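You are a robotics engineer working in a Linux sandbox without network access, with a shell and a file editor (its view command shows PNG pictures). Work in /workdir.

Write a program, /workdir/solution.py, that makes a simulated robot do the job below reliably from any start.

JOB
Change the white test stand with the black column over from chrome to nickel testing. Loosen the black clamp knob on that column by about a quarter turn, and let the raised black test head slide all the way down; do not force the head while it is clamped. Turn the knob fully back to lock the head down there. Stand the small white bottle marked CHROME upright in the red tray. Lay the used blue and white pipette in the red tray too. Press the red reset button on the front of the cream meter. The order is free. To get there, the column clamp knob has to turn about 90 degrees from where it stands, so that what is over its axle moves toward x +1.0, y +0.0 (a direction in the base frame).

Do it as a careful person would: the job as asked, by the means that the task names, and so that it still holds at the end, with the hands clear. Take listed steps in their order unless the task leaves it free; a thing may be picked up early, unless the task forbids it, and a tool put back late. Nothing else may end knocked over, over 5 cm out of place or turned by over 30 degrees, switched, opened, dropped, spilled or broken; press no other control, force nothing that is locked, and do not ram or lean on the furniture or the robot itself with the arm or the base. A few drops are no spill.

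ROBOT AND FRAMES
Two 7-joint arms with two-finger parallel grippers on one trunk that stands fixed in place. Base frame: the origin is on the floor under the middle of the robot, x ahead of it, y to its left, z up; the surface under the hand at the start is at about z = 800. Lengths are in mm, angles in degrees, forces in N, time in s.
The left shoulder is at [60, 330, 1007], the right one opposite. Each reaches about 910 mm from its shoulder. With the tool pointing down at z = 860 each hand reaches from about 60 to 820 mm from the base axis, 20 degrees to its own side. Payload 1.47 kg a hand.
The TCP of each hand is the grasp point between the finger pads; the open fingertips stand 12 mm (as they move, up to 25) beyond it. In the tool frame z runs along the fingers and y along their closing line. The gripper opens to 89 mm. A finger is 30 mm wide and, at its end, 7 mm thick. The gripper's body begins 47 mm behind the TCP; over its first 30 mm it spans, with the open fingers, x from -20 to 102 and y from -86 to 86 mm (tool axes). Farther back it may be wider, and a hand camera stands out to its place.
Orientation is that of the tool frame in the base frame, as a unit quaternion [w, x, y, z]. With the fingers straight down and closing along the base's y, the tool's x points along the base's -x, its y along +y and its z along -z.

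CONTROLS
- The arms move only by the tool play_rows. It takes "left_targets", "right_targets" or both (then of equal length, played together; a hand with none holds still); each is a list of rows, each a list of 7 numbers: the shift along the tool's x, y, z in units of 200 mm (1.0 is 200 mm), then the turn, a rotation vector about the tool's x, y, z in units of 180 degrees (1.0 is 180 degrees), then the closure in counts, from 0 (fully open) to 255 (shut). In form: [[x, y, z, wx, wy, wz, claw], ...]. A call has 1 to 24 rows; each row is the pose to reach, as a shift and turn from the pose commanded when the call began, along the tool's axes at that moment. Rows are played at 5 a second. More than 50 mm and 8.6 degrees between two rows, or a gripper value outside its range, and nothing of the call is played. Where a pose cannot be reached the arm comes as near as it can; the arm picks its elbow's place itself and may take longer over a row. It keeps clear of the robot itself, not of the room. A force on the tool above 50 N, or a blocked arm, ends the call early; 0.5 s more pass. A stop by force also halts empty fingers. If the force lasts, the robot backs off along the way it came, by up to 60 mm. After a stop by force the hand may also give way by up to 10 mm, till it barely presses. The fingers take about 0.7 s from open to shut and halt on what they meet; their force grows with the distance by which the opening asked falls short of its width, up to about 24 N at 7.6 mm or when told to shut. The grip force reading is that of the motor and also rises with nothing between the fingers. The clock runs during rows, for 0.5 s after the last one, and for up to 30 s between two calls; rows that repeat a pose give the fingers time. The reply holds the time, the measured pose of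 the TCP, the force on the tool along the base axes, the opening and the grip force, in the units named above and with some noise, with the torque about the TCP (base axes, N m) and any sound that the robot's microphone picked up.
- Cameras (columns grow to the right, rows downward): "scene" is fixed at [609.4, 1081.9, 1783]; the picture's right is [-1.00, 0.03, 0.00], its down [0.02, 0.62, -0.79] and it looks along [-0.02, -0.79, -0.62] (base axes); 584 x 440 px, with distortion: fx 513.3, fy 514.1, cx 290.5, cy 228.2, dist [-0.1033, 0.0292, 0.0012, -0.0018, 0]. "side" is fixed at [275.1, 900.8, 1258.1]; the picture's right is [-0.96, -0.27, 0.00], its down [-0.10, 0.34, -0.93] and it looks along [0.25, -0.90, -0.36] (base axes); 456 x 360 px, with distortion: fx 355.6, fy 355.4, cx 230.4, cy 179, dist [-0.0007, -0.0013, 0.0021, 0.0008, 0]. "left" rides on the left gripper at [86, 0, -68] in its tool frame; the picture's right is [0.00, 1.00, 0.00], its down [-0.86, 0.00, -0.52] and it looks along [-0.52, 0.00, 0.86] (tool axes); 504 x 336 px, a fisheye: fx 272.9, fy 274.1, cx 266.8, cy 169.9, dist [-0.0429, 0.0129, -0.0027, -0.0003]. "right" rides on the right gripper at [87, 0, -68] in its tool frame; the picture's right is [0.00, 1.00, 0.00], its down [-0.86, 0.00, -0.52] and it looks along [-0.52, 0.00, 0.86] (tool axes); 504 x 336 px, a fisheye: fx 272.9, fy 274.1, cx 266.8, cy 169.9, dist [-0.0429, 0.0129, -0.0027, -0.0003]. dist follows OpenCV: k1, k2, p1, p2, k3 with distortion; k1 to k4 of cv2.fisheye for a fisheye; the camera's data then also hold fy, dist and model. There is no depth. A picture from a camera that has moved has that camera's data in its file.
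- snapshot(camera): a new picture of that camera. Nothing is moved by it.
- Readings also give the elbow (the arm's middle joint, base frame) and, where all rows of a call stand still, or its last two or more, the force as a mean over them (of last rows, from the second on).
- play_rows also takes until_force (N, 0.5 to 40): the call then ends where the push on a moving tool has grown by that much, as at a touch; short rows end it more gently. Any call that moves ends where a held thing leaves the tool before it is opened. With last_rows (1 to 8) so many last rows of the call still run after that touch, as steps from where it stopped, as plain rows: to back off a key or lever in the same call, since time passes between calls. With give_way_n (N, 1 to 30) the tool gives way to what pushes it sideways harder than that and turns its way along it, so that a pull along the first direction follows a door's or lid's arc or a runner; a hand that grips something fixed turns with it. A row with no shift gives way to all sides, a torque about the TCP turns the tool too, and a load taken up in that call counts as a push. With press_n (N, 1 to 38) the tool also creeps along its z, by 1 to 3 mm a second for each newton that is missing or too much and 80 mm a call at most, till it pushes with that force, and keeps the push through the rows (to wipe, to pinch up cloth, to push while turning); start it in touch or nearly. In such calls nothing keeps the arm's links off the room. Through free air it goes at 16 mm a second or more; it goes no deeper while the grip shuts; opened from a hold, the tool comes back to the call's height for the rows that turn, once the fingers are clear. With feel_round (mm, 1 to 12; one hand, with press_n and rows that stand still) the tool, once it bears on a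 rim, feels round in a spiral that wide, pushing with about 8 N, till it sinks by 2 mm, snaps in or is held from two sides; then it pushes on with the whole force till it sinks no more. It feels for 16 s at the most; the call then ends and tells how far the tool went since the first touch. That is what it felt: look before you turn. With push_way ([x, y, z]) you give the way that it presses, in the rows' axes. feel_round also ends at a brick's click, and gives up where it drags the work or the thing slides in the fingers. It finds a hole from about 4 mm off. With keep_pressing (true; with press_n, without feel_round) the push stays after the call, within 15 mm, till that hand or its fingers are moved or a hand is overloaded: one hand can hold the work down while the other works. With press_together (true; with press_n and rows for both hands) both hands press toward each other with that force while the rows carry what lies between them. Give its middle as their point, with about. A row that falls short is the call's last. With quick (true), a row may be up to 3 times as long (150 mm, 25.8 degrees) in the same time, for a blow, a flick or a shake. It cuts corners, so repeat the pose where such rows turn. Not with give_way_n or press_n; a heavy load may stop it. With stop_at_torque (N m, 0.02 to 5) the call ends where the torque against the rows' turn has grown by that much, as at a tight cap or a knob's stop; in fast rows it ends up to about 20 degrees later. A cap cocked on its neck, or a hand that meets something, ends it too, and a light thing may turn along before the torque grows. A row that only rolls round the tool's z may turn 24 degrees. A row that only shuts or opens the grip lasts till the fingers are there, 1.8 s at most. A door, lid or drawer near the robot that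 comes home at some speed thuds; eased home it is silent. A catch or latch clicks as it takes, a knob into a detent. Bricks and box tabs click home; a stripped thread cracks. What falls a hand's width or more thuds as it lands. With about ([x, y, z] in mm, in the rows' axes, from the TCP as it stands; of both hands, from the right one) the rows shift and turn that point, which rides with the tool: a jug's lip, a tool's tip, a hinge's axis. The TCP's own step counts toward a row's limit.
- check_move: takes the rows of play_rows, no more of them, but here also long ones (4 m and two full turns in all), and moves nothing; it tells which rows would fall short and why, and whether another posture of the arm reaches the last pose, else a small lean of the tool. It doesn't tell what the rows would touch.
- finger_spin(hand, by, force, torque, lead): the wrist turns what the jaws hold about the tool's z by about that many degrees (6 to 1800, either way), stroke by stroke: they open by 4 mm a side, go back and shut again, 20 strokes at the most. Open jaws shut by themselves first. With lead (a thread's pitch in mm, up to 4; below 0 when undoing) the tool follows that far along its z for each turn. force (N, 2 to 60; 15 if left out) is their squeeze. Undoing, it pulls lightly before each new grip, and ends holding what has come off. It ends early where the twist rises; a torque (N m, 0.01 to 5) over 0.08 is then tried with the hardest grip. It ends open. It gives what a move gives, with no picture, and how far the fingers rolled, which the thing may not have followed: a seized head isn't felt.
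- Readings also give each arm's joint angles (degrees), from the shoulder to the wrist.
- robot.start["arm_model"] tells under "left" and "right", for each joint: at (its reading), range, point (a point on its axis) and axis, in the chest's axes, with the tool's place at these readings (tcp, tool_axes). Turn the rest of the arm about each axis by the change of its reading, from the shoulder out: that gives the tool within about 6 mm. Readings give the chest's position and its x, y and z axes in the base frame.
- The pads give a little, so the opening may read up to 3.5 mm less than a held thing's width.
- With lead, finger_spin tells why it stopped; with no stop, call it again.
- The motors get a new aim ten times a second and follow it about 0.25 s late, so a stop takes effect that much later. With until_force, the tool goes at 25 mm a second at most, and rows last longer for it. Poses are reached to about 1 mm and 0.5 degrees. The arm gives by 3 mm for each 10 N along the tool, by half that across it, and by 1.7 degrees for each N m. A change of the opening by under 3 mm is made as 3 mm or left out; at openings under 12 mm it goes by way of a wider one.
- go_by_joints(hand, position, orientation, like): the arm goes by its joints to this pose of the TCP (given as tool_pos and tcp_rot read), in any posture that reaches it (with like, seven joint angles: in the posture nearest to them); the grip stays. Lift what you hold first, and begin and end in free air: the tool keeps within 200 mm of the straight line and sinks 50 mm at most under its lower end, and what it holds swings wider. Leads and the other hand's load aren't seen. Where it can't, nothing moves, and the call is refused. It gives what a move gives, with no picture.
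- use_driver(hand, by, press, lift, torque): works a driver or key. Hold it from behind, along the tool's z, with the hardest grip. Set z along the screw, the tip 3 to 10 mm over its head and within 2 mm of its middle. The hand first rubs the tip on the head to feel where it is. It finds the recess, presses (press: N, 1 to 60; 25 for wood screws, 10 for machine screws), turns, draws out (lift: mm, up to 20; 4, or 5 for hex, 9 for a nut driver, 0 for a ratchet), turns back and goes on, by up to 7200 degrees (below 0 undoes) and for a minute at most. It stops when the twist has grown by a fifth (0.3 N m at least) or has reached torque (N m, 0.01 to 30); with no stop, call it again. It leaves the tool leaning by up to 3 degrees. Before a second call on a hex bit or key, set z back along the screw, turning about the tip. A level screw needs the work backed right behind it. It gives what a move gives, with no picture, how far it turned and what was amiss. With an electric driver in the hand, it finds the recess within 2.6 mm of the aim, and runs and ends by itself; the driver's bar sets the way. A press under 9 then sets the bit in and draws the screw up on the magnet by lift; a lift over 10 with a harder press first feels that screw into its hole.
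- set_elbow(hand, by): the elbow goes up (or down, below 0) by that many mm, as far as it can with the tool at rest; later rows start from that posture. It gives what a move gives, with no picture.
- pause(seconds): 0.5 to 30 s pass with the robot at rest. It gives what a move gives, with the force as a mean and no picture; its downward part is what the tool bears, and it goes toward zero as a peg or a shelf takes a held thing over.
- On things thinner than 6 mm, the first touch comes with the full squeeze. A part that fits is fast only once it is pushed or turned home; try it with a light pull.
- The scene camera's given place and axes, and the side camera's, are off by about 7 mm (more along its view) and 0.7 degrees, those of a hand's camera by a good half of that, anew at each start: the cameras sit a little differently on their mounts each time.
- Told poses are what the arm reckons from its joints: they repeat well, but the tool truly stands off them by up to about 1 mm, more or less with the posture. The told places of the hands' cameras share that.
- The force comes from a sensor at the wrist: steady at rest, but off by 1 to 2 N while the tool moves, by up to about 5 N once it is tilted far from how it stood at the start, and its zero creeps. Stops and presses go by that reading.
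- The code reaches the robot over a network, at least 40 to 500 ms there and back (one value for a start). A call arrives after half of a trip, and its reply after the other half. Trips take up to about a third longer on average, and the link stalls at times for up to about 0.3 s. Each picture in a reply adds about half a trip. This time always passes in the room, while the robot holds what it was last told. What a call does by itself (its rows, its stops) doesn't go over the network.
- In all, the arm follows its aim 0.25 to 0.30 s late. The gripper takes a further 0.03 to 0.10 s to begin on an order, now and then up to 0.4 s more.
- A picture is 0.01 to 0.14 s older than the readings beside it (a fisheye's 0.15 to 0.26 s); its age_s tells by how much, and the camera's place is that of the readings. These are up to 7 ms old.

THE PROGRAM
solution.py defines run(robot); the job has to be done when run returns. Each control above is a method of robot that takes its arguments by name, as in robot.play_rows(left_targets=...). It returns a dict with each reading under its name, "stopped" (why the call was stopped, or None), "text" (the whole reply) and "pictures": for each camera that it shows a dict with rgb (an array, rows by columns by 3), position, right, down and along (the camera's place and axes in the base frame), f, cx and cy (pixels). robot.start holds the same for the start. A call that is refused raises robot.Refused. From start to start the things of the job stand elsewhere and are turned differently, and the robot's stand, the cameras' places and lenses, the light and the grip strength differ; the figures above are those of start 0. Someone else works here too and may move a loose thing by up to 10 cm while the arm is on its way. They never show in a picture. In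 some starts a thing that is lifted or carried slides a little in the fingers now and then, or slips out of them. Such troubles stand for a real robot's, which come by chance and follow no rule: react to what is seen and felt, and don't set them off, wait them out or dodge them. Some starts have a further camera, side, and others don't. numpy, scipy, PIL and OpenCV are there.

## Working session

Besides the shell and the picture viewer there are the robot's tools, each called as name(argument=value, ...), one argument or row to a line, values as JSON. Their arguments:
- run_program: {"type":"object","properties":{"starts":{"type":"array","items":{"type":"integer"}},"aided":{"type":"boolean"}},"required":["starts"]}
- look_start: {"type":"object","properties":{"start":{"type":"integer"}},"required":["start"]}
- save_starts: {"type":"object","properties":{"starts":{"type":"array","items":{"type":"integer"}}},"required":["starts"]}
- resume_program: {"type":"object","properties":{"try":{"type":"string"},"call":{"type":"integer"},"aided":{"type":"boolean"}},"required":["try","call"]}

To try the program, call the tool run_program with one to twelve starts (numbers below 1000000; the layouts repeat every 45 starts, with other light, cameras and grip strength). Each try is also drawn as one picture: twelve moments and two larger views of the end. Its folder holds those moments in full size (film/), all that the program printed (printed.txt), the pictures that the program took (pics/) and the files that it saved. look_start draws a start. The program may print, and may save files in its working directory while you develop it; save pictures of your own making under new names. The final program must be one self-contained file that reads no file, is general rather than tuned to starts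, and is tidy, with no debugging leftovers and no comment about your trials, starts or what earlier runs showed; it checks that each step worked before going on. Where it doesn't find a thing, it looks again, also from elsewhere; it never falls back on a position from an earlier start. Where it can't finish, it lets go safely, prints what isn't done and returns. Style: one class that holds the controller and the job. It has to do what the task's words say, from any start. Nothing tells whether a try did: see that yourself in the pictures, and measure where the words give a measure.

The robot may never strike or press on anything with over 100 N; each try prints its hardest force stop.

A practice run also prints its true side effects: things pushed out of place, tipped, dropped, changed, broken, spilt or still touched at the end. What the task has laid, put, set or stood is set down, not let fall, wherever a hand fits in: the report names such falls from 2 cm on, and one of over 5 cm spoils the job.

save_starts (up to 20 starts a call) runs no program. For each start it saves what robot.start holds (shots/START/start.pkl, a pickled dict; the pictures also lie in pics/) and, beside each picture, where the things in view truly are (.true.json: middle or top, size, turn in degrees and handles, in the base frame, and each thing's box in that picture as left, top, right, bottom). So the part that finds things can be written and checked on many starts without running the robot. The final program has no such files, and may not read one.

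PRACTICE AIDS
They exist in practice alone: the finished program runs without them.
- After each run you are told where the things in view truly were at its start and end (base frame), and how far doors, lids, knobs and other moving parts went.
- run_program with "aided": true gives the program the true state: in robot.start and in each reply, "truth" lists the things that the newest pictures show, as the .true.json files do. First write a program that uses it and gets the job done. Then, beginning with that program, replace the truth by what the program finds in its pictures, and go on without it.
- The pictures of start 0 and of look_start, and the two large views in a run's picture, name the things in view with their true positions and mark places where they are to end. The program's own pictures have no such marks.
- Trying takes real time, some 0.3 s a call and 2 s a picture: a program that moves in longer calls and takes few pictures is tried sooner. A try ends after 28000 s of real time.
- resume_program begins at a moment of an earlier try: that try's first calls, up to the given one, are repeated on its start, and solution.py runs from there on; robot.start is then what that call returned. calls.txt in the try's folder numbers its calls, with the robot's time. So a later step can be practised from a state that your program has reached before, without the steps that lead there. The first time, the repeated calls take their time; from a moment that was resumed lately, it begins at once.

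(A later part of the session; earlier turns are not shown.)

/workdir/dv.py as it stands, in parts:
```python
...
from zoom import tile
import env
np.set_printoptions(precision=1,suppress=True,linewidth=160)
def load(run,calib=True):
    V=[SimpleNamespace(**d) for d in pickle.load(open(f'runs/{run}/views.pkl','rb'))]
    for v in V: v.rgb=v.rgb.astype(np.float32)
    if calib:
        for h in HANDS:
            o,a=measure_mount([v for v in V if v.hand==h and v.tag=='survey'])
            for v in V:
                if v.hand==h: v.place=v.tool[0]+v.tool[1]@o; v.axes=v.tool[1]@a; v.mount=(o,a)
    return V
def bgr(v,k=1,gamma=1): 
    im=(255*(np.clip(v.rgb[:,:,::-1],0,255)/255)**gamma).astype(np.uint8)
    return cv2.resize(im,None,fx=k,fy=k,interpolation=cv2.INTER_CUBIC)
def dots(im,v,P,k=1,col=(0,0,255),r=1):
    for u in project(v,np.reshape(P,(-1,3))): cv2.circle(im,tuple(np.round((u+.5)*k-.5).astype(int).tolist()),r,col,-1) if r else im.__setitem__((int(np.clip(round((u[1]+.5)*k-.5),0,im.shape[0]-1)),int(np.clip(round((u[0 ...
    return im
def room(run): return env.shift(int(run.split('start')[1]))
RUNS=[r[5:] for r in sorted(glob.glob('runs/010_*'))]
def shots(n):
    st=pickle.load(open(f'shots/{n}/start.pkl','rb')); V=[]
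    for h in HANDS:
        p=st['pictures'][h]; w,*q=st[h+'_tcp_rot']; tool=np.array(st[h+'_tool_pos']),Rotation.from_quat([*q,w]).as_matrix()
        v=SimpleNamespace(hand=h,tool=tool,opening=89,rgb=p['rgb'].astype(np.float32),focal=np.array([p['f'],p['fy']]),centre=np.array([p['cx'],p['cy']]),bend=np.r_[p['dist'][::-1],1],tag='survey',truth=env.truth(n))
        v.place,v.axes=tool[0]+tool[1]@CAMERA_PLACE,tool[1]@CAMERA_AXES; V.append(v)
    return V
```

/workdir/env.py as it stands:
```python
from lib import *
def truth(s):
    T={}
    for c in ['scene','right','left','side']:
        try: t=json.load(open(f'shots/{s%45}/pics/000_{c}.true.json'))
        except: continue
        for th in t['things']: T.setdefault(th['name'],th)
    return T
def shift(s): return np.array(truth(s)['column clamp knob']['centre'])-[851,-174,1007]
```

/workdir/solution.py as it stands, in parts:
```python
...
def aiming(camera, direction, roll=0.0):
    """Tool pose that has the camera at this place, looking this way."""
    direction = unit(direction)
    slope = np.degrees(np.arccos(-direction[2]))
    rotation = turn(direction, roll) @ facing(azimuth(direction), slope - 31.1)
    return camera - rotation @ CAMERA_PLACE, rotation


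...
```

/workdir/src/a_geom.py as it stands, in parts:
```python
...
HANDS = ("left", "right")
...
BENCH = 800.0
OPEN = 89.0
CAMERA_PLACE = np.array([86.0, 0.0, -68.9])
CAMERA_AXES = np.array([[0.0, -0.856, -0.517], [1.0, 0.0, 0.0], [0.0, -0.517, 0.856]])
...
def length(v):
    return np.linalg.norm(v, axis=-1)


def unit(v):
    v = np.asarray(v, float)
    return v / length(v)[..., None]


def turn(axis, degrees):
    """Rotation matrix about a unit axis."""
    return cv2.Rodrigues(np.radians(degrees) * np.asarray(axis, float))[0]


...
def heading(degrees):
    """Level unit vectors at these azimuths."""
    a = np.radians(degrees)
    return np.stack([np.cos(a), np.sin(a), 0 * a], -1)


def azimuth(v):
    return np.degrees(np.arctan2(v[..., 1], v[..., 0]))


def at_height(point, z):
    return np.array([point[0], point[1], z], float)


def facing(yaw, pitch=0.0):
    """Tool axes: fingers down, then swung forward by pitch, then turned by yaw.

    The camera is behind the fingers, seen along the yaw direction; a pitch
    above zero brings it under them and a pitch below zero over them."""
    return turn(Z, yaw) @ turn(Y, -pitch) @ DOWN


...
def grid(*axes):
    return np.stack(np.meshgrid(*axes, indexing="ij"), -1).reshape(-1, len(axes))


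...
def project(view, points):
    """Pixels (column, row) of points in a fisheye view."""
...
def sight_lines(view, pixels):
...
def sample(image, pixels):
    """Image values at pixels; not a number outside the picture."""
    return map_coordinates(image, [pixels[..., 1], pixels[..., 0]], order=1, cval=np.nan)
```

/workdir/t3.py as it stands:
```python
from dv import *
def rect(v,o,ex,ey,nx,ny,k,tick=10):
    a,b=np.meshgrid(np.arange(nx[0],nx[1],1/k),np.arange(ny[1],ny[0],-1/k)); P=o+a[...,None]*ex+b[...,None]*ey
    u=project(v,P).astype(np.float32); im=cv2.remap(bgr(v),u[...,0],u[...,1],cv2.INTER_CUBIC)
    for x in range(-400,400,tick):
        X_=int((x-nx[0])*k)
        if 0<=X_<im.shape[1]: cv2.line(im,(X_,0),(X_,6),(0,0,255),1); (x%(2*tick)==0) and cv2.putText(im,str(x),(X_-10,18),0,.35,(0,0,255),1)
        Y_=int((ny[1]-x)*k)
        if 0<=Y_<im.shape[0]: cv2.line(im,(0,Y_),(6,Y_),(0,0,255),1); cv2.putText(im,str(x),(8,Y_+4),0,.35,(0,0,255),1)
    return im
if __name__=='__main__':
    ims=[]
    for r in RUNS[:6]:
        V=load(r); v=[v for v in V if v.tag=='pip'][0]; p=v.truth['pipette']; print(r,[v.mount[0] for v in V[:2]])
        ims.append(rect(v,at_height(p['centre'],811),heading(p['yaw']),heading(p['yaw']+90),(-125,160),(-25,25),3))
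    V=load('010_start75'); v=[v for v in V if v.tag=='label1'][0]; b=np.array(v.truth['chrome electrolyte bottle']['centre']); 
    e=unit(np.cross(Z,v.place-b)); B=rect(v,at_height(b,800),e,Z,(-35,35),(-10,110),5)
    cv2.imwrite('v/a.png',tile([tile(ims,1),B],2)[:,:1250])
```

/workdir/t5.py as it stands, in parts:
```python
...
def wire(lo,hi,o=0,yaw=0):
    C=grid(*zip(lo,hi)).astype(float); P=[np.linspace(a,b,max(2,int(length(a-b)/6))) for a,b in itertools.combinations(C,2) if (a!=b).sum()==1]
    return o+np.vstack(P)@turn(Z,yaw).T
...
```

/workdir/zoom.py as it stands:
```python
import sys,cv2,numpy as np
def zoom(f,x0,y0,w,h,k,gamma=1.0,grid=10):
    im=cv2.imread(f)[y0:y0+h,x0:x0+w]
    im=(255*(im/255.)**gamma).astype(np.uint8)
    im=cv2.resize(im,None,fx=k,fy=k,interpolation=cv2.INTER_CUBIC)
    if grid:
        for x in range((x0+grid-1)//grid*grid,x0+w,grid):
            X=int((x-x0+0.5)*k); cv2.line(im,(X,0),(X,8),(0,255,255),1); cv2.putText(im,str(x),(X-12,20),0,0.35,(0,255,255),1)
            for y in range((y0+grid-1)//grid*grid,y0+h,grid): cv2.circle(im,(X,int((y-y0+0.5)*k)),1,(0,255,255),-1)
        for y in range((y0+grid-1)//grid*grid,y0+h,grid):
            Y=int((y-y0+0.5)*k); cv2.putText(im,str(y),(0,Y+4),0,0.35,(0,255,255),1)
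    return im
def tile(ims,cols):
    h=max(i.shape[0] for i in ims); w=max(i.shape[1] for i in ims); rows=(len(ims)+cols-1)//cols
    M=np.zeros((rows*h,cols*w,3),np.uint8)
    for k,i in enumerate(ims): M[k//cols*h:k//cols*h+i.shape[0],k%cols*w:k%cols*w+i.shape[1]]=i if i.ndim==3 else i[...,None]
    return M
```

```bash
cd /workdir/src && cat > c_vision.py <<'E'

# ---------------------------------------------------------------- shapes

def box(low, high):
    return grid(*zip(low, high)).astype(float)


def lathe(axis, *stations, origin=(0, 0, 0)):
    """Points on the rings of a round part; stations are (distance along the axis, radius)."""
    ring = np.roll(heading(np.arange(0, 360, 10.0)), np.argmax(axis) + 1, 1)
    return np.vstack([np.add(origin, distance * axis) + radius * ring for distance, radius in stations])


def probes(*groups):
    """Weighted points (x, y, z, weight) from groups of (total weight, xs, ys, zs)."""
    return np.vstack([np.c_[grid(*axes), np.full(len(grid(*axes)), weight / len(grid(*axes)))]
                      for weight, *axes in groups])


# A thing's site is (x, y, z, yaw).  Its parts are convex sets of points round
# the site; its probes tell where its tone is expected and where it is not.
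BOTTLE = SimpleNamespace(
    tone="white", yaws=[0],
    parts=[lathe(Z, (0, 20), (3, 22), (56, 22), (62, 21), (70, 17), (79, 10)), lathe(Z, (79, 12), (97, 12))],
    probes=probes((0.5, [-8, 8], [-8, 8], [20, 50]), (-0.25, [-36, 36], [-12, 12], [20, 50]),
                  (-0.25, [-12, 12], [-36, 36], [20, 50]), (0.5, [0], [0], [90]), (-0.5, [-20, 20], [-20, 20], [90])))
PIPETTE = SimpleNamespace(
    tone="blue", yaws=np.arange(0, 180, 10),
    parts=[lathe(X, (-43, 7), (-39, 10), (40, 10), origin=(0, 0, 11))],
    probes=probes((1, [-36, -24, 24, 36], [-4, 4], [12]), (-0.5, [-30, 0, 30], [-24, 24], [12]),
                  (-0.5, [-72, 72], [0], [12])))
TRAY = SimpleNamespace(
    tone="red", yaws=np.arange(0, 180, 6),
    parts=[np.vstack([box((-134, -99, 58), (134, 99, 58)), box((-130, -95, 1), (130, 95, 1))])],
    probes=probes((1, [-120, -60, 0, 60, 120], [-84, 0, 84], [30]), (-0.5, [-152, 152], [-80, 0, 80], [30]),
                  (-0.5, [-110, 0, 110], [-116, 116], [30])))


# ---------------------------------------------------------------- finding things

def colour_logs(rgb):
    """Log of red over green, of blue over green and of green."""
    red, green, blue = cv2.split(np.log(cv2.GaussianBlur(rgb, (0, 0), 0.7) + 6))
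    return red - green, blue - green, green


def bench_colour(views):
    """The bench top's colour as one camera sees it."""
    spots = grid(np.arange(350, 520, 8), np.arange(-500, 500, 8), [BENCH])
    logs = np.hstack([[sample(log, project(view, spots)) for log in colour_logs(view.rgb)] for view in views])
    return np.median(logs[:, np.abs(logs[0]) < 0.4], 1)


def tones(view, bench):
    """Pictures of how white, red, blue, teal and dark each pixel is; blank behind the hand."""
    warm, cool, light = (log - usual for log, usual in zip(colour_logs(view.rgb), bench))
    rows, columns = light.shape
    hidden = length((grid(np.arange(rows), np.arange(columns))[:, ::-1] - view.centre) / view.focal) > 1.05
    hidden = hidden.reshape(rows, columns).astype(np.uint8)
    half, tip = view.opening / 2, min(24, 13 + 0.3 * (OPEN - view.opening))
    for side in (-1, 1):
        for part in (box((-17, half - 2, -40), (17, half + 11, tip)), box((-20, half - 14, -60), (20, half + 36, tip - 38))):
            corners = project(view, view.tool[0] + (part * (1, side, 1)) @ view.tool[1].T)
            cv2.fillConvexPoly(hidden, cv2.convexHull(corners.astype(np.int32)), 1)
    pale = (warm < 0.25) & (np.abs(cool) < 0.15) & (light > -1.2)
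    maps = {"white": np.where(pale, np.clip(warm / 0.08, -0.3, 1.5), 0),
            "red": np.clip((warm + np.minimum(cool + 0.25, 0) - 0.15) / 0.65, 0, 1),
            "blue": np.clip((cool - 0.05) / 0.25, 0, 1) * (warm < 0.05),
            "teal": np.clip((-warm - 0.1) / 0.3, 0, 1),
            "dark": -light}
    return {name: np.where(hidden, np.nan, tone).astype(np.float32) for name, tone in maps.items()}


def on_site(points, site):
    return site[:3] + points @ turn(Z, site[3]).T


def likely_sites(views, thing, count, z=BENCH):
    """The sites on the bench where the thing's probes meet its tone best."""
    cell = 4.0
    xs, ys = np.arange(60, 1060, cell), np.arange(-760, 800, cell)
    layers = {}
    for height in set(thing.probes[:, 2]):
        seen = np.array([sample(view.tones[thing.tone], project(view, grid(xs, ys, [z + height]))) for view in views])
        votes = np.isfinite(seen).sum(0)
        layers[height] = (np.nansum(seen, 0) / np.maximum(votes, min(len(views), 2))).reshape(len(xs), len(ys))
    scores = np.array([sum(weight * np.roll(layers[height], np.rint(-(turn(Z, yaw) @ (x, y, 0))[:2] / cell).astype(int), (0, 1))
                           for x, y, height, weight in thing.probes) for yaw in thing.yaws])
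    scores[:, (xs < 230) | (xs > 980)] = scores[:, :, (ys < -640) | (ys > 660)] = -9
    sites = []
    for _ in range(count):
        k, i, j = np.unravel_index(scores.argmax(), scores.shape)
        sites.append(np.array([xs[i], ys[j], z, thing.yaws[k]]))
        scores[:, np.hypot(xs[:, None] - xs[i], ys - ys[j]) < 36] = -9
    return sites


def outline(view, parts):
    """Points on the outline of the parts as the view sees it, and its outward normals in the picture."""
    along = unit(np.vstack(parts).mean(0) - view.place)
    right = unit(np.cross(view.axes[:, 1], along))
    basis = np.column_stack([right, np.cross(along, right)])

    def flat(points):
        depth = np.maximum((points - view.place) @ along, 1)
        return (1000 * (points - view.place) @ basis / depth[:, None]).astype(np.float32)

    loops = [part[cv2.convexHull(flat(part), returnPoints=False)[:, 0]] for part in parts]
    spacing = sum(length(np.diff(loop, axis=0)).sum() for loop in loops) / 120
    points, ahead = [], []
    for loop in loops:
        closed = np.vstack([loop, loop[:1]])
        run = np.r_[0, np.cumsum(length(np.diff(closed, axis=0)))]
        marks = np.arange(spacing / 2, run[-1], spacing)
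        here, next_to = (np.column_stack([np.interp(marks + d, run, c) for c in closed.T]) for d in (0, 0.2))
        free = [all(other is loop or cv2.pointPolygonTest(flat(other), spot.tolist(), True) < -2 for other in loops)
                for spot in flat(here)]
        points.append(here[free])
        ahead.append(next_to[free])
    points, ahead = np.vstack(points), np.vstack(ahead)
    return points, unit(project(view, ahead) - project(view, points) + 1e-9)[:, ::-1] * (1, -1)


def fit(views, thing, site, reach):
    """The site within reach (x, y, z, yaw) at which the thing's outline meets its tone's edges best.

    Also gives how well it does, from 0 to 1."""
    site, reach = np.array(site, float), np.array(reach, float)
    steps = 4 if np.count_nonzero(reach) < 4 else 3
    while True:
        trials = grid(*[np.linspace(-r, r, 2 * steps + 1) if r else [0] for r in reach])
        cos, sin = heading(trials[:, 3:]).T[:2, 0, :, None]
        total, weight = np.zeros(len(trials)), 10.0
        for view in views:
            points, normals = outline(view, [on_site(part, site) for part in thing.parts])
            x, y, z = (points - site[:3]).T
            moved = np.stack([cos * x - sin * y, sin * x + cos * y, z + 0 * cos], -1)
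            pixels = project(view, moved + (site + trials)[:, None, :3])
            size = view.focal[0] / length(points - view.place)[:, None]
            gap = normals * np.maximum(1.5, 1.3 * size * reach[:3].max() / steps)
            tone = view.tones[thing.tone]
            contrast = np.clip(sample(tone, pixels - gap) - sample(tone, pixels + gap), -0.5, 1) * size.T
            middle = contrast[len(trials) // 2]
            total += np.where(np.isnan(contrast), 0.5 * np.nan_to_num(middle), contrast).sum(1)
            weight += size[np.isfinite(middle)].sum()
        site = site + trials[total.argmax()]
        if reach[:3].max() < 1.2:
            return site, total.max() / weight
        reach *= 0.4

E
cd /workdir && cat >> dv.py <<'E'
def toned(V):
    for h in HANDS:
        b=bench_colour([v for v in V if v.hand==h and v.tag=='survey'])
        for v in V:
            if v.hand==h: v.tones=tones(v,b)
    return V
def tone_im(v,n,k=1): 
    t=v.tones[n]; im=cv2.cvtColor(np.clip(np.nan_to_num(t)*140+40,0,255).astype(np.uint8),cv2.COLOR_GRAY2BGR); im[np.isnan(t)]=(v.rgb[np.isnan(t)]*.5+[80,0,0]); return cv2.resize(im,None,fx=k,fy=k)
def tsite(v,n):
    t=v.truth[n]; 
    if n=='pipette': return np.r_[at_height(t['centre'],800)+49*heading(t['yaw']),t['yaw']]
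    return np.r_[at_height(t.get('top',t.get('centre')),800),t['yaw'] if 'tray' in n else 0]
CR,NI='chrome electrolyte bottle','nickel electrolyte bottle'
E
cat > t7.py <<'E'
from dv import *
np.set_printoptions(precision=1)
for r in RUNS:
    V=toned(load(r)); S=[v for v in V if v.tag=='survey']; t=time.time()
    out=[]
    for s in likely_sites(S,BOTTLE,6):
        f,q=fit(S,BOTTLE,s,(10,10,0,0)); e=min((f-tsite(V[-1],n) for n in (CR,NI)),key=length)
        out.append('%.2f%s'%(q,e[:2] if length(e)<15 else (f[:2]-room(r)[:2]).astype(int)))
    print(r,'B',*out,'%.1fs'%(time.time()-t))
    for th,n,reach in ((PIPETTE,'pipette',(10,10,0,10)),(TRAY,'reject tray',(12,12,0,6))):
        out=[]
        for s in likely_sites(S,th,2 if th is PIPETTE else 1):
            f,q=fit(S,th,s,reach); e=f-tsite(V[-1],n); e[3]=(e[3]+90)%180-90; out.append('%.2f%s'%(q,e[[0,1,3]]))
        print('    ',n,*out,end='')
    print()
    out=[]
    for v in V:
        if v.tag[:3] in ('top','lab'):
            s=tsite(v,(NI,CR)[int(v.tag[-1])]); f,q=fit([v],BOTTLE,s+[5,-4,0,0],(10,10,0,0)); out.append('%s %.2f%s'%(v.tag[0],q,(f-s)[:2]))
        if v.tag=='pip':
            s=tsite(v,'pipette'); f,q=fit([v],PIPETTE,s+[5,-4,0,3],(10,10,0,10)); out.append('%s %.2f%s'%(v.tag[0],q,(f-s)[[0,1,3]]))
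    print('    ',*out)
E
python3 t7.py
```

```text
010_start52 B 0.55[-5.  -2.8] 0.48[2.1 2.2] 0.20[ 479 -524] 0.11[ 816 -271] 0.11[ 785 -111] 0.10[820 200] 1.4s
     pipette 0.39[-0.5  3.8 -0.3] 0.11[-52.7  34.  -27.8]     reject tray 0.43[-2.  -2.9  0.3]
     t 0.72[-1.   2.2] t 0.78[-1.3  1.6] l 0.54[-0.8  0.2] l 0.62[-1.3  0.2] l 0.61[-1.7  0.2] l 0.42[0.2 0. ] l 0.66[0.9 0.3] l 0.76[0.4 0.4] p 0.76[-4.5 -0.1 -0.3]
010_start56 B 0.67[-1.  -0.2] 0.54[-0.8  0.4] 0.03[359 130] 0.13[335 173] 0.29[ 404 -468] 0.19[372 260] 0.8s
     pipette 0.64[0.4 2.2 0.7] 0.16[ 44.2  25.7 -73.2]     reject tray 0.59[-0.9  0.7  0. ]
     t 0.66[-1.2  0.3] t 0.64[-1.  0.] l 0.42[-0.7  0. ] l 0.46[-1.  0.] l 0.53[-1.3  0.2] l 0.36[-0.3  0.6] l 0.44[-0.7  0.2] l 0.52[-0.3 -0.1] p 0.70[-0.1  1.9  0.5]
010_start71 B 0.64[-1.6 -1.1] 0.53[ 0.  -0.8] 0.32[-7.6 12.8] 0.16[ 847 -303] 0.08[344 226] 0.15[ 814 -299] 0.9s
     pipette 0.43[-0.3 -2.5  1.4] 0.12[  1.3 -60.6 -35.3]     reject tray 0.61[ 0.5 -0.4 -0.1]
     t 0.72[-0.4 -1.7] t 0.76[-0.4 -2.1] l 0.39[ 1.6 -0.5] l 0.46[ 0.8 -0.4] l 0.55[ 0.8 -0.2] l 0.46[ 0.6 -2.5] l 0.56[-0.1 -1.8] l 0.76[ 0.2 -1.6] p 0.72[ 0.2 -0.7 -0.5]
010_start75 B 0.55[-3.7  2.3] 0.48[ 2.1 -1.2] 0.12[364 415] 0.04[407 432] 0.15[366 432] 0.22[ 526 -437] 0.8s
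     pipette 0.33[-5.6  5.   1.2] 0.11[-32.   50.1  41.6]     reject tray 0.20[ 6.2 17.7  0.3]
     t 0.77[-0.2  3.5] t 0.73[-0.2  1.9] l 0.50[-1.4  0.7] l 0.62[-1.8  0.6] l 0.60[-2.2  0.8] l 0.50[0.2 1.6] l 0.63[0.2 1.7] l 0.75[0.2 1.7] p 0.75[-0.8  6.3  0.5]
010_start80 B 0.79[1.  0.8] 0.62[0.4 1.1] 0.03[350 278] 0.14[372  17] 0.09[661  -2] 0.07[700 493] 0.9s
     pipette 0.55[-3.7 -0.6 -0.1] 0.19[-61.2  -8.2  11.8]     reject tray 0.55[-2.9  0.  -0.3]
     t 0.77[0.6 0.6] l 0.44[ 1.2 -0.4] l 0.52[ 0.3 -0.4] l 0.60[ 0.1 -0.6] l 0.50[-0.1 -0.6] l 0.60[ 0.5 -0.1] l 0.61[ 0.3 -1. ] p 0.75[-0.5  0.8  0.5]
010_start83 B 0.46[-0.4 -0.3] 0.45[-2.8  0.1] 0.15[336 231] 0.17[337 263] 0.06[ 816 -102] 0.07[819 196] 1.1s
     pipette 0.50[-3.3  2.1  0.8] 0.14[-19.2  59.1  16.8]     reject tray 0.57[ 1.7 -1.  -0.1]
     t 0.69[-0.2  1.4] t 0.57[-0.4  1.2] l 0.40[-1.   0.1] l 0.48[-1.2 -0.2] l 0.53[-1.4  0.2] l 0.37[-0.1 -0.3] l 0.47[-0.6  0.1] l 0.54[-0.7  0.4] p 0.75[-0.6  3.   0.2]
010_start86 B 0.52[ 1.2 -4.9] 0.41[-1.  -1.9] 0.35[-0.8  3.8] 0.07[848 189] 0.14[ 834 -298] 0.11[972 212] 1.2s
     pipette 0.36[-4.4  1.4 -0.1] 0.10[-33.9  52.2  25.8]     reject tray 0.47[-2.5  1.5  0.5]
     t 0.73[-1.3  1. ] t 0.68[-1.3  0.4] l 0.40[0.6 0.3] l 0.47[-0.7  0.6] l 0.57[-0.4  0.2] l 0.61[0.2 0.9] l 0.73[-0.2  0.4] p 0.76[-2.5  2.1 -0.3]
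010_start89 B 0.36[-4.3 -0.8] 0.40[ 1.1 -0.3] 0.13[ 814 -292] 0.12[800 190] 0.27[ 650 -289] 0.11[ 784 -120] 0.9s
     pipette 0.24[-4.3  3.3 -0.9] 0.29[238.1 215.4   6.3]     reject tray 0.44[ 4.3  0.5 -0.3]
     t 0.74[-0.8  1.5] t 0.64[-0.6  0.8] l 0.41[0.7 0.2] l 0.54[-0.9  0.2] l 0.55[-1.6  0.6] l 0.35[-1.3  0.1] l 0.43[ 0.2 -0.7] l 0.48[-0.6 -0. ] p 0.74[-0.2  3.9 -0.2]
```

```bash
cd /workdir/src && cat > b_calib.py <<'E'
def aiming(camera, direction, roll=0.0):
    """Tool pose that has the camera at this place, looking this way."""
    direction = unit(direction)
    slope = np.degrees(np.arccos(-direction[2]))
    rotation = turn(direction, roll) @ facing(azimuth(direction), slope - 31.1)
    return camera - rotation @ CAMERA_PLACE, rotation


def mounted(view, mount, tool=None):
    """The view with its camera set on the tool.

    A mount is the camera's shift (3 numbers) and turn (3) from where it is
    meant to sit, and the error of its focal length in percent."""
    place, rotation = tool or view.tool
    return SimpleNamespace(**{
        **vars(view), "place": place + rotation @ (CAMERA_PLACE + mount[:3]),
        "axes": rotation @ CAMERA_AXES @ turn(mount[3:6], 1), "focal": view.told_focal * (1 + mount[6] / 100)})


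def behind_hand(view):
    """Mask of the pixels that show the hand itself or lie outside the lens."""
    rows, columns = view.rgb.shape[:2]
    radius = length((grid(np.arange(rows), np.arange(columns))[:, ::-1] - view.centre) / view.focal)
    mask = (radius > 1.04).reshape(rows, columns).astype(np.uint8)
    mask[-12:] = 1
    half, tip = view.opening / 2, min(25, 14 + 0.3 * (OPEN - view.opening))
    for side in (-1, 1):
        for part in (box((-17, half - 2, -40), (17, half + 11, tip)),
                     box((-20, half - 14, -60), (20, half + 36, tip - 38))):
            corners = project(view, view.tool[0] + (part * (1, side, 1)) @ view.tool[1].T)
            cv2.fillConvexPoly(mask, cv2.convexHull(corners.astype(np.int32)), 1)
    return mask


def finger_check(views):
    """A first mount from the open fingers' outline, and a function that tells how far a mount misses it."""
    half = 44.45
    strokes = (((-9, half, 10.17), (8, half, 10.17), Z, 8),
               ((-14.13, half, -12), (-14.13, half, 4), -X, 8),
               ((15, half + 2.3, 10.45), (15, half + 4.3, 10.45), Z, 3),
               ((15, half + 7.79, -3), (15, half + 7.79, 7), Y, 6),
               ((15, half + 8.7, -23), (15, half + 8.7, -9), Y, 7))
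    points, along, outward = np.array(
        [np.array([point, unit(np.subtract(end, start)), out]) * (1, side, 1) for side in (-1, 1)
         for start, end, out, count in strokes for point in np.linspace(start, end, count)]).swapaxes(0, 1)
    grey = np.mean([view.rgb.mean(2) for view in views], 0)

    def seen(mount, spots):
        return project(mounted(views[0], mount, (np.zeros(3), np.eye(3))), spots)

    mount = np.zeros(8)
    normal = unit(seen(mount, points + along) - seen(mount, points))[:, ::-1] * (1, -1)
    normal *= np.sign(np.sum(normal * (seen(mount, points + outward) - seen(mount, points)), 1))[:, None]
    shifts = grid(*[np.arange(-14, 14.5)] * 3)
    pixels = seen(mount, points - shifts[:, None])
    smooth = np.log(cv2.GaussianBlur(grey, (0, 0), 1.2) + 10)
    contrast = np.minimum(sample(smooth, pixels + 2 * normal) - sample(smooth, pixels - 2 * normal), 0.6)
    mount[:3] = shifts[np.nansum(contrast, 1).argmax()]
    steps = np.arange(-4, 4.1, 0.25)
    for _ in range(3):
        pixels = seen(mount, points)
        profile = np.nan_to_num(sample(grey, pixels[:, None] + steps[:, None] * normal[:, None]))
        rise = np.diff(profile)
        rise = np.maximum(rise - 0.3 * rise.max(1, keepdims=True), 0) + 1e-9
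        edges = pixels + normal * (rise @ (steps[1:] - 0.125) / rise.sum(1))[:, None]
        clear = profile[:, -1] - profile[:, 0] > 20

        def misses(trial):
            """The eighth number of a trial is how much the fingers' edges bloom, in pixels."""
            apart = np.sum((seen(trial, points) - edges) * normal, 1) + trial[7]
            return np.r_[apart[clear], trial * PRIOR]

        mount = least_squares(misses, mount, loss="soft_l1", f_scale=0.3).x
    return mount, misses


PRIOR = np.array([0.03, 0.03, 0.03, 0.6, 0.6, 0.6, 0.4, 0.3])


def calibrate(views):
    """Both cameras' mounts, from their fingers and from the spots that the views share."""
    firsts, checks = zip(*[finger_check([view for view in views if view.hand == hand]) for hand in HANDS])

    def cameras(x):
        return [mounted(view, x.reshape(2, -1)[HANDS.index(view.hand)]) for view in views]

    x, spots, pairs = np.concatenate(firsts), [], []
    sift = cv2.SIFT_create(contrastThreshold=0.012)
    for view in cameras(x):
        grey, free = (cv2.resize(image, None, fx=2, fy=2) for image in (
            view.rgb.mean(2).astype(np.uint8), 1 - cv2.dilate(behind_hand(view), np.ones((9, 9)))))
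        keys, looks = sift.detectAndCompute(grey, free)
        spots.append((cv2.KeyPoint_convert(keys) / 2 - 0.375, looks))
    for i, j in grid(range(len(views)), range(len(views))):
        if i < j and length(views[i].tool[0] - views[j].tool[0]) > 60:
            found = cv2.BFMatcher().knnMatch(spots[i][1], spots[j][1], k=2)
            pairs += [(i, j, *spots[i][0][a.queryIdx], *spots[j][0][a.trainIdx])
                      for a, b in found if a.distance < 0.75 * b.distance]
    pairs = np.array(pairs).reshape(-1, 6)
    owners, pixels = pairs[:, :2].astype(int), pairs[:, 2:].reshape(-1, 2, 2)

    def passes(x):
        """How far the two sight lines to each spot pass each other, in pixels."""
        lines, places = np.empty((2, len(pairs), 2, 3))
        for i, view in enumerate(cameras(x)):
            lines[owners == i], places[owners == i] = sight_lines(view, pixels[owners == i]), view.place
        planes = np.cross(unit(places[:, 1:] - places[:, :1]), lines)
        return view.focal[0] * np.sum(planes[:, 0] * lines[:, 1], 1) / np.hypot(*length(planes).T)

    for limit in (8, 3, 1.5):
        good = np.abs(passes(x)) < limit
        x = least_squares(lambda x: np.r_[0.5 * passes(x)[good], checks[0](x[:8]), checks[1](x[8:])],
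                          x, loss="soft_l1", f_scale=0.3).x
    if DEBUG: print(good.sum(), len(good), '%.2f' % passes(x)[good].std(), np.round(x, 1).tolist())
    return dict(zip(HANDS, x.reshape(2, -1)))

E
python3 - <<'E'
s=open('c_vision.py').read()
a=s.index('    rows, columns = light.shape'); b=s.index('    pale = ')
s=s[:a]+s[b:]
s=s.replace("    return {name: np.where(hidden,","    hidden = behind_hand(view)\n    return {name: np.where(hidden,")
open('c_vision.py','w').write(s)
s=open('../dv.py').read()
a=s.index('    if calib:'); b=s.index('    return V\ndef bgr')
s=s[:a]+'''    for v in V: v.told_focal=getattr(v,'told_focal',v.focal)
    if calib:
        import os
        f=f'runs/{run}/mounts.pkl'
        if calib==2 or not os.path.exists(f): pickle.dump(calibrate([v for v in V if v.tag=='survey']),open(f,'wb'))
        M=pickle.load(open(f,'rb')); V=[mounted(v,M[v.hand]) for v in V]
'''+s[b:]
s=s.replace("import env\n","import env\nDEBUG=True\n").replace("v.place,v.axes=tool[0]","v.told_focal=v.focal; v.place,v.axes=tool[0]")
open('../dv.py','w').write(s)
E
cd /workdir; time python3 -c "
from dv import *
for r in RUNS: load(r,2)"; python3 t7.py
```

```text
835 1829 0.55 [-1.3, 2.1, 2.5, -0.0, 0.1, 0.1, -0.1, 0.1, 2.8, -2.8, -5.5, -0.2, 0.2, 0.1, 0.2, 0.1]
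645 1398 0.56 [-1.2, 1.4, 6.3, -0.2, -0.3, 0.5, -0.1, 0.1, -1.3, -0.4, -1.6, -0.0, 0.2, 0.8, -0.2, -0.2]
824 1812 0.54 [0.3, 0.3, -2.1, 0.0, -0.3, 0.4, -0.0, 0.0, -4.5, 0.6, 7.9, -0.1, 0.1, -0.5, 0.1, -0.1]
710 1509 0.56 [2.6, 1.2, -3.0, -0.1, -0.1, 0.5, 0.2, 0.1, 4.0, 2.5, -3.0, -0.2, -0.4, 0.3, 0.4, 0.1]
508 1175 0.55 [1.8, 0.6, -2.7, 0.2, 0.6, 0.2, 0.3, 0.1, -1.2, 2.5, 5.5, -0.0, 0.5, 0.2, 0.4, -0.0]
614 1407 0.54 [1.8, -1.1, 1.0, -0.0, -0.1, 0.4, 0.2, 0.1, 1.3, -1.0, 0.8, -0.3, -0.5, 0.2, 0.4, 0.1]
838 1687 0.57 [-7.2, -2.0, 4.4, -0.3, 0.2, 0.2, 0.3, -0.1, 0.8, -1.9, 2.3, 0.2, -0.1, -0.1, 0.1, 0.1]
741 1275 0.51 [5.8, -2.8, -6.1, -0.2, 0.1, 0.4, 0.2, -0.0, 1.7, 0.4, 1.2, 0.1, 0.1, 0.1, 0.3, 0.0]
010_start52 B 0.89[-0.3 -0.5] 0.74[0. 0.] 0.35[ 489 -528] 0.12[ 822 -267] 0.11[817 195] 0.09[ 780 -119] 1.0s
     pipette 0.71[-3.   0.7 -0.2] 0.17[-54.3  30.7 -27.8]     reject tray 0.70[-1.1 -0.   0.5]
     t 0.73[-0.4  0.4] t 0.79[-0.6  0.3] l 0.53[0.1 0.2] l 0.62[-0.7  0.2] l 0.62[-0.7  0.4] l 0.40[-0.6 -0.6] l 0.66[ 0.1 -0.3] l 0.78[0. 0.] p 0.76[-2.6  0.3 -0.1]
010_start56 B 0.70[-1.5 -0.6] 0.58[-1.2 -0.2] 0.17[372 261] 0.36[-3.5 10.8] 0.04[359 135] 0.15[335 188] 0.7s
     pipette 0.69[0.1 1.9 0.5] 0.16[ 44.1  25.7 -73.2]     reject tray 0.65[0.2 0.  0. ]
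     t 0.66[-1.   0.2] t 0.64[-0.8  0. ] l 0.42[-0.9  0.2] l 0.46[-1.   0.2] l 0.53[-1.3  0.2] l 0.36[-0.1  0.8] l 0.44[-0.8  0.2] l 0.52[-0.3  0.1] p 0.70[0.  1.7 0.5]
010_start71 B 0.78[-0.2 -1.8] 0.68[ 0.1 -0.9] 0.12[338 120] 0.55[-3.8  4.8] 0.13[338 217] 0.09[337 163] 0.8s
     pipette 0.67[ 1.1 -2.3 -0.3] 0.15[  3.2 -62.7 -32.8]     reject tray 0.69[ 0.8 -0.2 -0.2]
     t 0.72[-0.6 -0.1] t 0.75[-0.4 -0.6] l 0.42[ 0.3 -0.7] l 0.47[-0.3 -0.2] l 0.54[-0.3  0. ] l 0.50[-0.2 -1.1] l 0.57[-0.6 -0.9] l 0.75[-0.2 -0.8] p 0.72[ 0.8 -2.8 -0.3]
010_start75 B 0.78[-0.7  0.5] 0.73[-1.2  0.4] 0.04[403 430] 0.15[372 432] 0.04[439 425] 0.11[370 415] 0.7s
     pipette 0.67[-0.6  2.9 -0.1] 0.14[  1.6  63.6 -29.3]     reject tray 0.36[ 3.3 17.7  0. ]
     t 0.78[-0.6  0.8] t 0.76[-0.8 -0.1] l 0.46[0.2 0.5] l 0.62[-0.5  0.4] l 0.62[-0.7  0.6] l 0.48[-0.2  0. ] l 0.62[0.  0.5] l 0.78[0.  0.6] p 0.75[-1.   3.2  0. ]
010_start80 B 0.87[ 0.6 -0.5] 0.69[0.8 0.3] 0.08[658  -2] 0.07[708 492] 0.13[375  17] 0.47[1092  179] 0.8s
     pipette 0.66[-2.8 -0.6  0.7] 0.22[-61.9   5.5 -15.8]     reject tray 0.70[ 0.5 -1.2 -0.1]
     t 0.77[-0.2  0.6] l 0.45[ 0.9 -0.4] l 0.52[ 0.2 -0.4] l 0.62[ 0.1 -0.8] l 0.50[-0.2 -0.6] l 0.61[ 0.3 -0.2] l 0.64[ 0.2 -0.8] p 0.75[-0.7 -0.3  0.1]
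010_start83 B 0.59[-0.4 -0.1] 0.60[-0.2  0.3] 0.14[339 232] 0.15[340 268] 0.08[ 824 -101] 0.09[826 196] 1.0s
     pipette 0.72[-0.4  2.1  0.1] 0.27[-7.9 42.4  6.8]     reject tray 0.73[-0.2 -1.  -0.1]
     t 0.70[0.  0.5] t 0.58[-0.2  0.3] l 0.38[-0.2 -0.1] l 0.48[-0.4 -0.2] l 0.54[-0.8  0.2] l 0.36[ 0.6 -0.7] l 0.47[ 0.1 -0.3] l 0.54[-0.3  0.2] p 0.75[-0.2  1.7  0.3]
010_start86 B 0.73[-0.3 -1.6] 0.64[ 0.8 -0.5] 0.16[318 196] 0.10[951 210] 0.36[-3.9  7.8] 0.16[321 239] 0.9s
     pipette 0.67[-0.5  2.6 -0.3] 0.16[ -1.8  61.2 -31.8]     reject tray 0.72[ 1.7 -0.3  0.2]
     t 0.75[-0.6  0.1] t 0.69[-0.4 -0.1] l 0.40[0.8 0.7] l 0.48[-0.3  0.8] l 0.56[-0.2  0.4] l 0.60[0.4 0.9] l 0.74[0.  0.2] p 0.76[-1.4  1.9 -0.3]
010_start89 B 0.57[-0.7 -0.1] 0.64[-0.1 -0.4] 0.13[ 822 -290] 0.15[820 195] 0.09[ 771 -230] 0.13[ 792 -110] 0.9s
     pipette 0.64[ 0.2  3.4 -0.2] 0.15[  3.4 -58.4  21.8]     reject tray 0.74[ 0.  -1.  -0.2]
     t 0.75[-0.8  0.4] t 0.65[-0.4 -0.1] l 0.41[1.4 0.1] l 0.54[-0.3  0.2] l 0.56[-0.8  0.4] l 0.35[-2.1  0.6] l 0.42[-0.2 -0.5] l 0.50[-0.8  0.2] p 0.74[-0.4  2.8 -0.2]
real	0m20.653s
user	0m27.491s
sys	0m2.330s
```

```bash
cd /workdir && cat > t8.py <<'E'
from t3 import *
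from t5 import wire
V=load('010_start75'); d=room('010_start75'); v=[v for v in V if v.tag=='button'][0]
n=unit([0.99,-0.03,-0.13]); ey=unit(np.cross(Z,n)); ez=np.cross(n,ey)
o=d+[619,-7,860.5]; o=o+n*((d+[628,-33,864]-o)@n); print(o-d)
a=rect(v,o,-ey,ez,(-240,60),(-40,50),4)
ims=[]
for v in [v for v in V if v.tag=='knob'][:3]+[V[6]]:
    k=2.2; im=bgr(v,k,.5)
    for P,c in ((wire((831,-223,984.5),(871,-185,1026)),(0,0,255)),(lathe(Z,(836,6.5),(1092,6.5),origin=(851,-204,0)),(0,255,0)),(lathe(Y,(-177,11.5),(-169,11.5),origin=(851,0,1007)),(0,255,255)),(wire((720,-229,998),(860,-224,1018)),(255,0,255)),(lathe(Y,(-278,33),(-236,33),origin=(728,0,1027)),(255,255,0))):
        dots(im,v,P+d,k,c)
    ims.append(im[int(100*k):,int(130*k):int(400*k)])
cv2.imwrite('v/a.png',tile([a,tile(ims[:2],2)],1)[np.r_[0:360,520:1040]]); cv2.imwrite('v/b.png',tile(ims[2:],2))
E
python3 t8.py
```

```text
[628.2  -7.3 859.3]Traceback (most recent call last):
  File "/workdir/t8.py", line 13, in <module>
    cv2.imwrite('v/a.png',tile([a,tile(ims[:2],2)],1)[np.r_[0:360,520:1040]]); cv2.imwrite('v/b.png',tile(ims[2:],2))
                          ~~~~~~~~~~~~~~~~~~~~~~~~~~~^^^^^^^^^^^^^^^^^^^^^^^
IndexError: index 1038 is out of bounds for axis 0 with size 1038
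```

View /workdir/v/a.png

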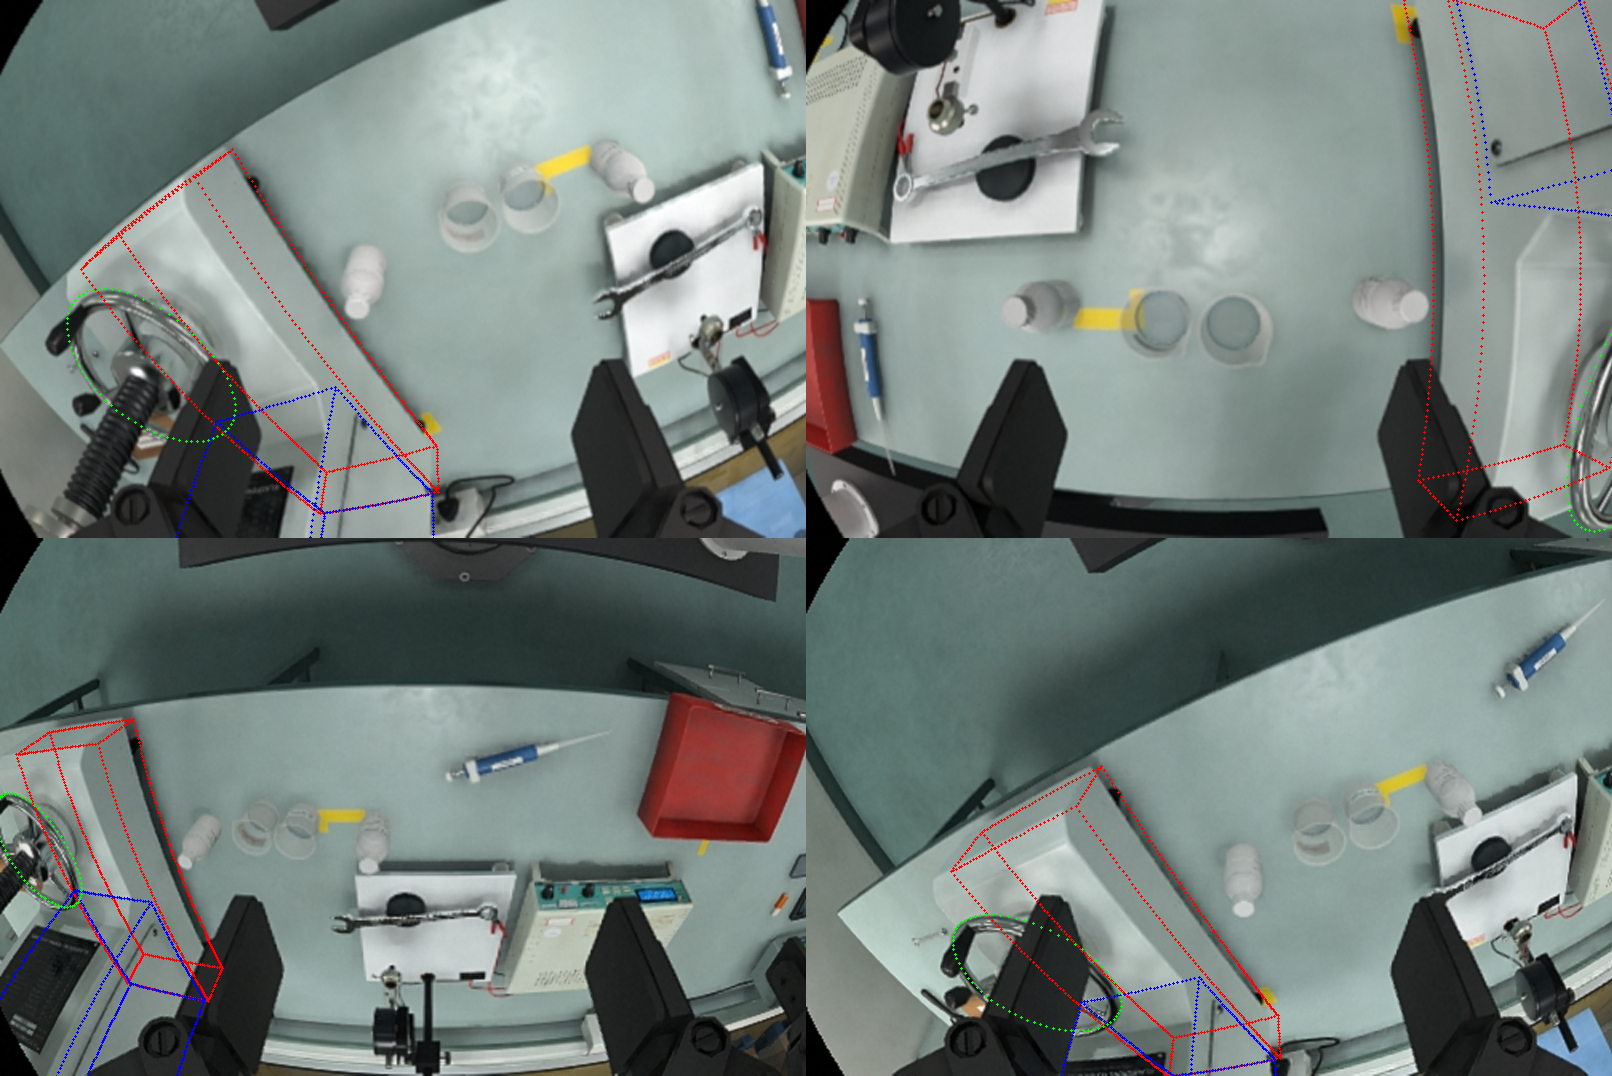

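View /workdir/v/b.png

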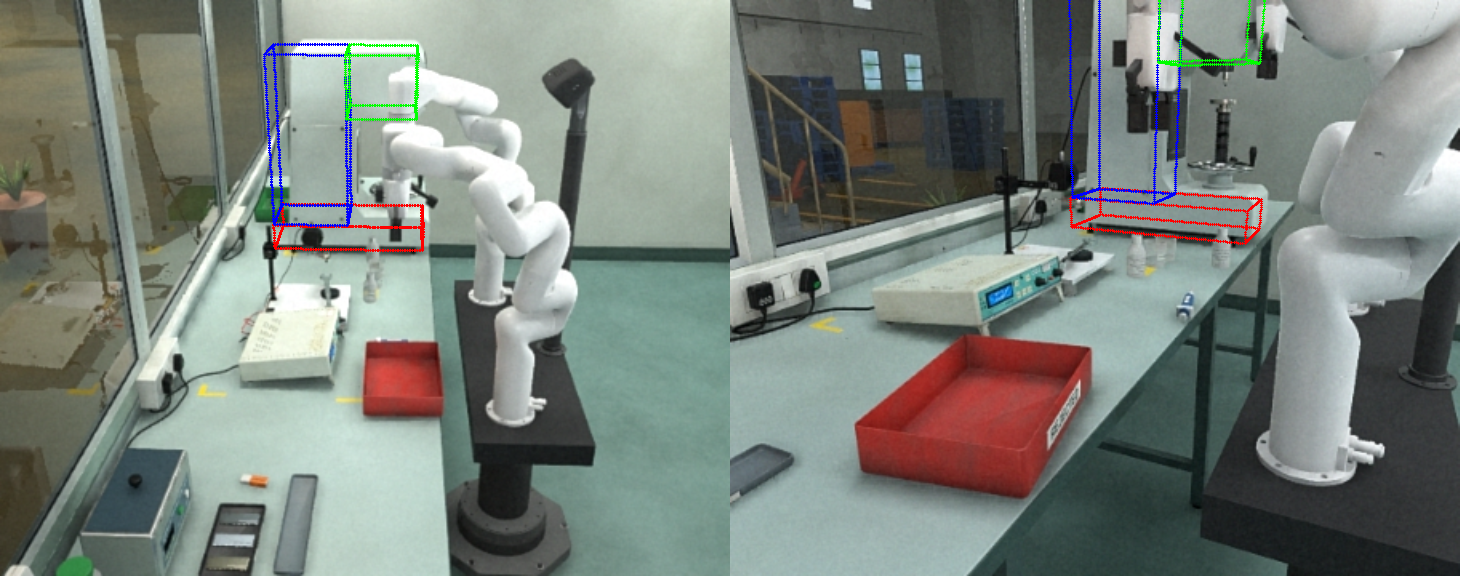

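```bash
cd /workdir && sed -i 's/520:1040/519:1038/' t8.py && python3 t8.py
```

```text
[628.2  -7.3 859.3]
```

View /workdir/v/a.png

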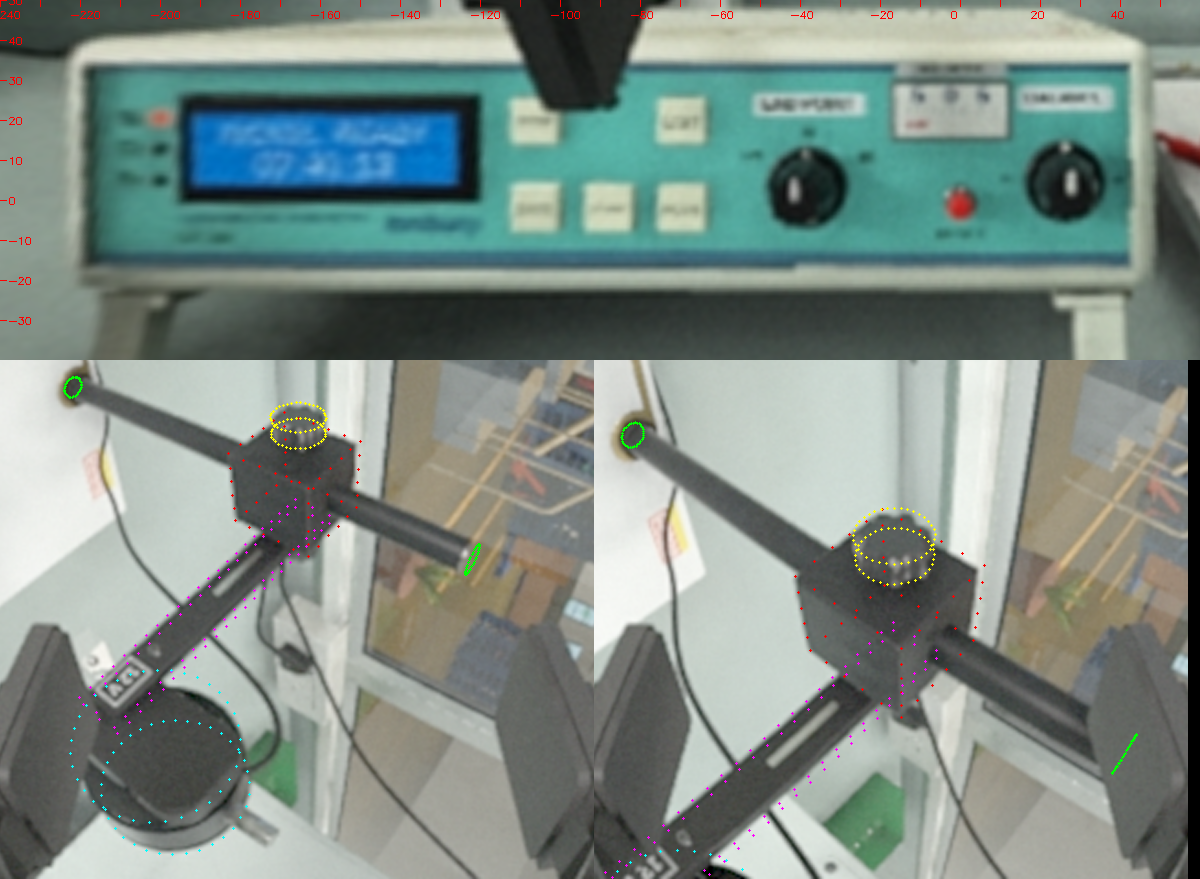

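```bash
cd /workdir && cat > t9.py <<'E'
from dv import *
D=[]
for r in RUNS:
    V=toned(load(r)); D+=[(v,room(r)+[851,-173,1007]) for v in V if v.tag=='knob']+[(v,room(r)+[851,-173,1007]) for v in (V[1],V[5],V[6],V[8])]
P=dict(x0=-20,x1=20,y0=-50,y1=-12,z0=-22,z1=19,cx=0,cy=-31,cr=6.5,top=82,kr=11.5,k0=-4,k1=4,a0=-56,a1=-51,az0=-9,az1=11,m0=-110,m1=-70,mr=33,mx=-123,mz=20)
def parts(p):
    p=SimpleNamespace(**p)
    return [box((p.x0,p.y0,p.z0),(p.x1,p.y1,p.z1)),lathe(Z,(-165,p.cr),(p.top,p.cr),origin=(p.cx,p.cy,0)),lathe(Y,(p.k0,p.kr),(p.k1,p.kr)),box((-120,p.a0,p.az0),(0,p.a1,p.az1)),lathe(Y,(p.m0,p.mr),(p.m1,p.mr),origin=(p.mx,0,p.mz))]
def score(p):
    t=0
    for v,K in D:
        pts,n=outline(v,[a+K for a in parts(p)]); u=project(v,pts); c=np.clip(sample(v.tones['dark'],u-1.2*n)-sample(v.tones['dark'],u+1.2*n),-.5,1.5)
        if np.isfinite(c).sum()>20: t+=np.nanmean(c)
    return t/len(D)
best=score(P)
for step in (2,1,.5):
    for k in P:
        for sg in (1,-1):
            while True:
                Q=dict(P); Q[k]+=sg*step; s=score(Q)
                if s>best+3e-4: P,best=Q,s
                else: break
    print(round(best,3),P)
E
time python3 t9.py
```

```text
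0.618 {'x0': -20, 'x1': 18, 'y0': -50, 'y1': -14, 'z0': -22, 'z1': 19, 'cx': 0, 'cy': -31, 'cr': 6.5, 'top': 88, 'kr': 9.5, 'k0': -4, 'k1': 2, 'a0': -56, 'a1': -53, 'az0': -9, 'az1': 9, 'm0': -114, 'm1': -66, 'mr': 31, 'mx': -125, 'mz': 20}
0.628 {'x0': -20, 'x1': 18, 'y0': -50, 'y1': -14, 'z0': -22, 'z1': 19, 'cx': 0, 'cy': -31, 'cr': 6.5, 'top': 88, 'kr': 9.5, 'k0': -4, 'k1': 2, 'a0': -56, 'a1': -53, 'az0': -8, 'az1': 9, 'm0': -115, 'm1': -66, 'mr': 31, 'mx': -126, 'mz': 21}
0.633 {'x0': -20, 'x1': 18, 'y0': -50, 'y1': -14, 'z0': -22, 'z1': 18.5, 'cx': 0, 'cy': -31, 'cr': 6.5, 'top': 88, 'kr': 9.5, 'k0': -4.5, 'k1': 2, 'a0': -56, 'a1': -53, 'az0': -8, 'az1': 9, 'm0': -115.5, 'm1': -66, 'mr': 31, 'mx': -125.5, 'mz': 21}
real	0m46.509s
user	0m45.863s
sys	0m0.824s
```

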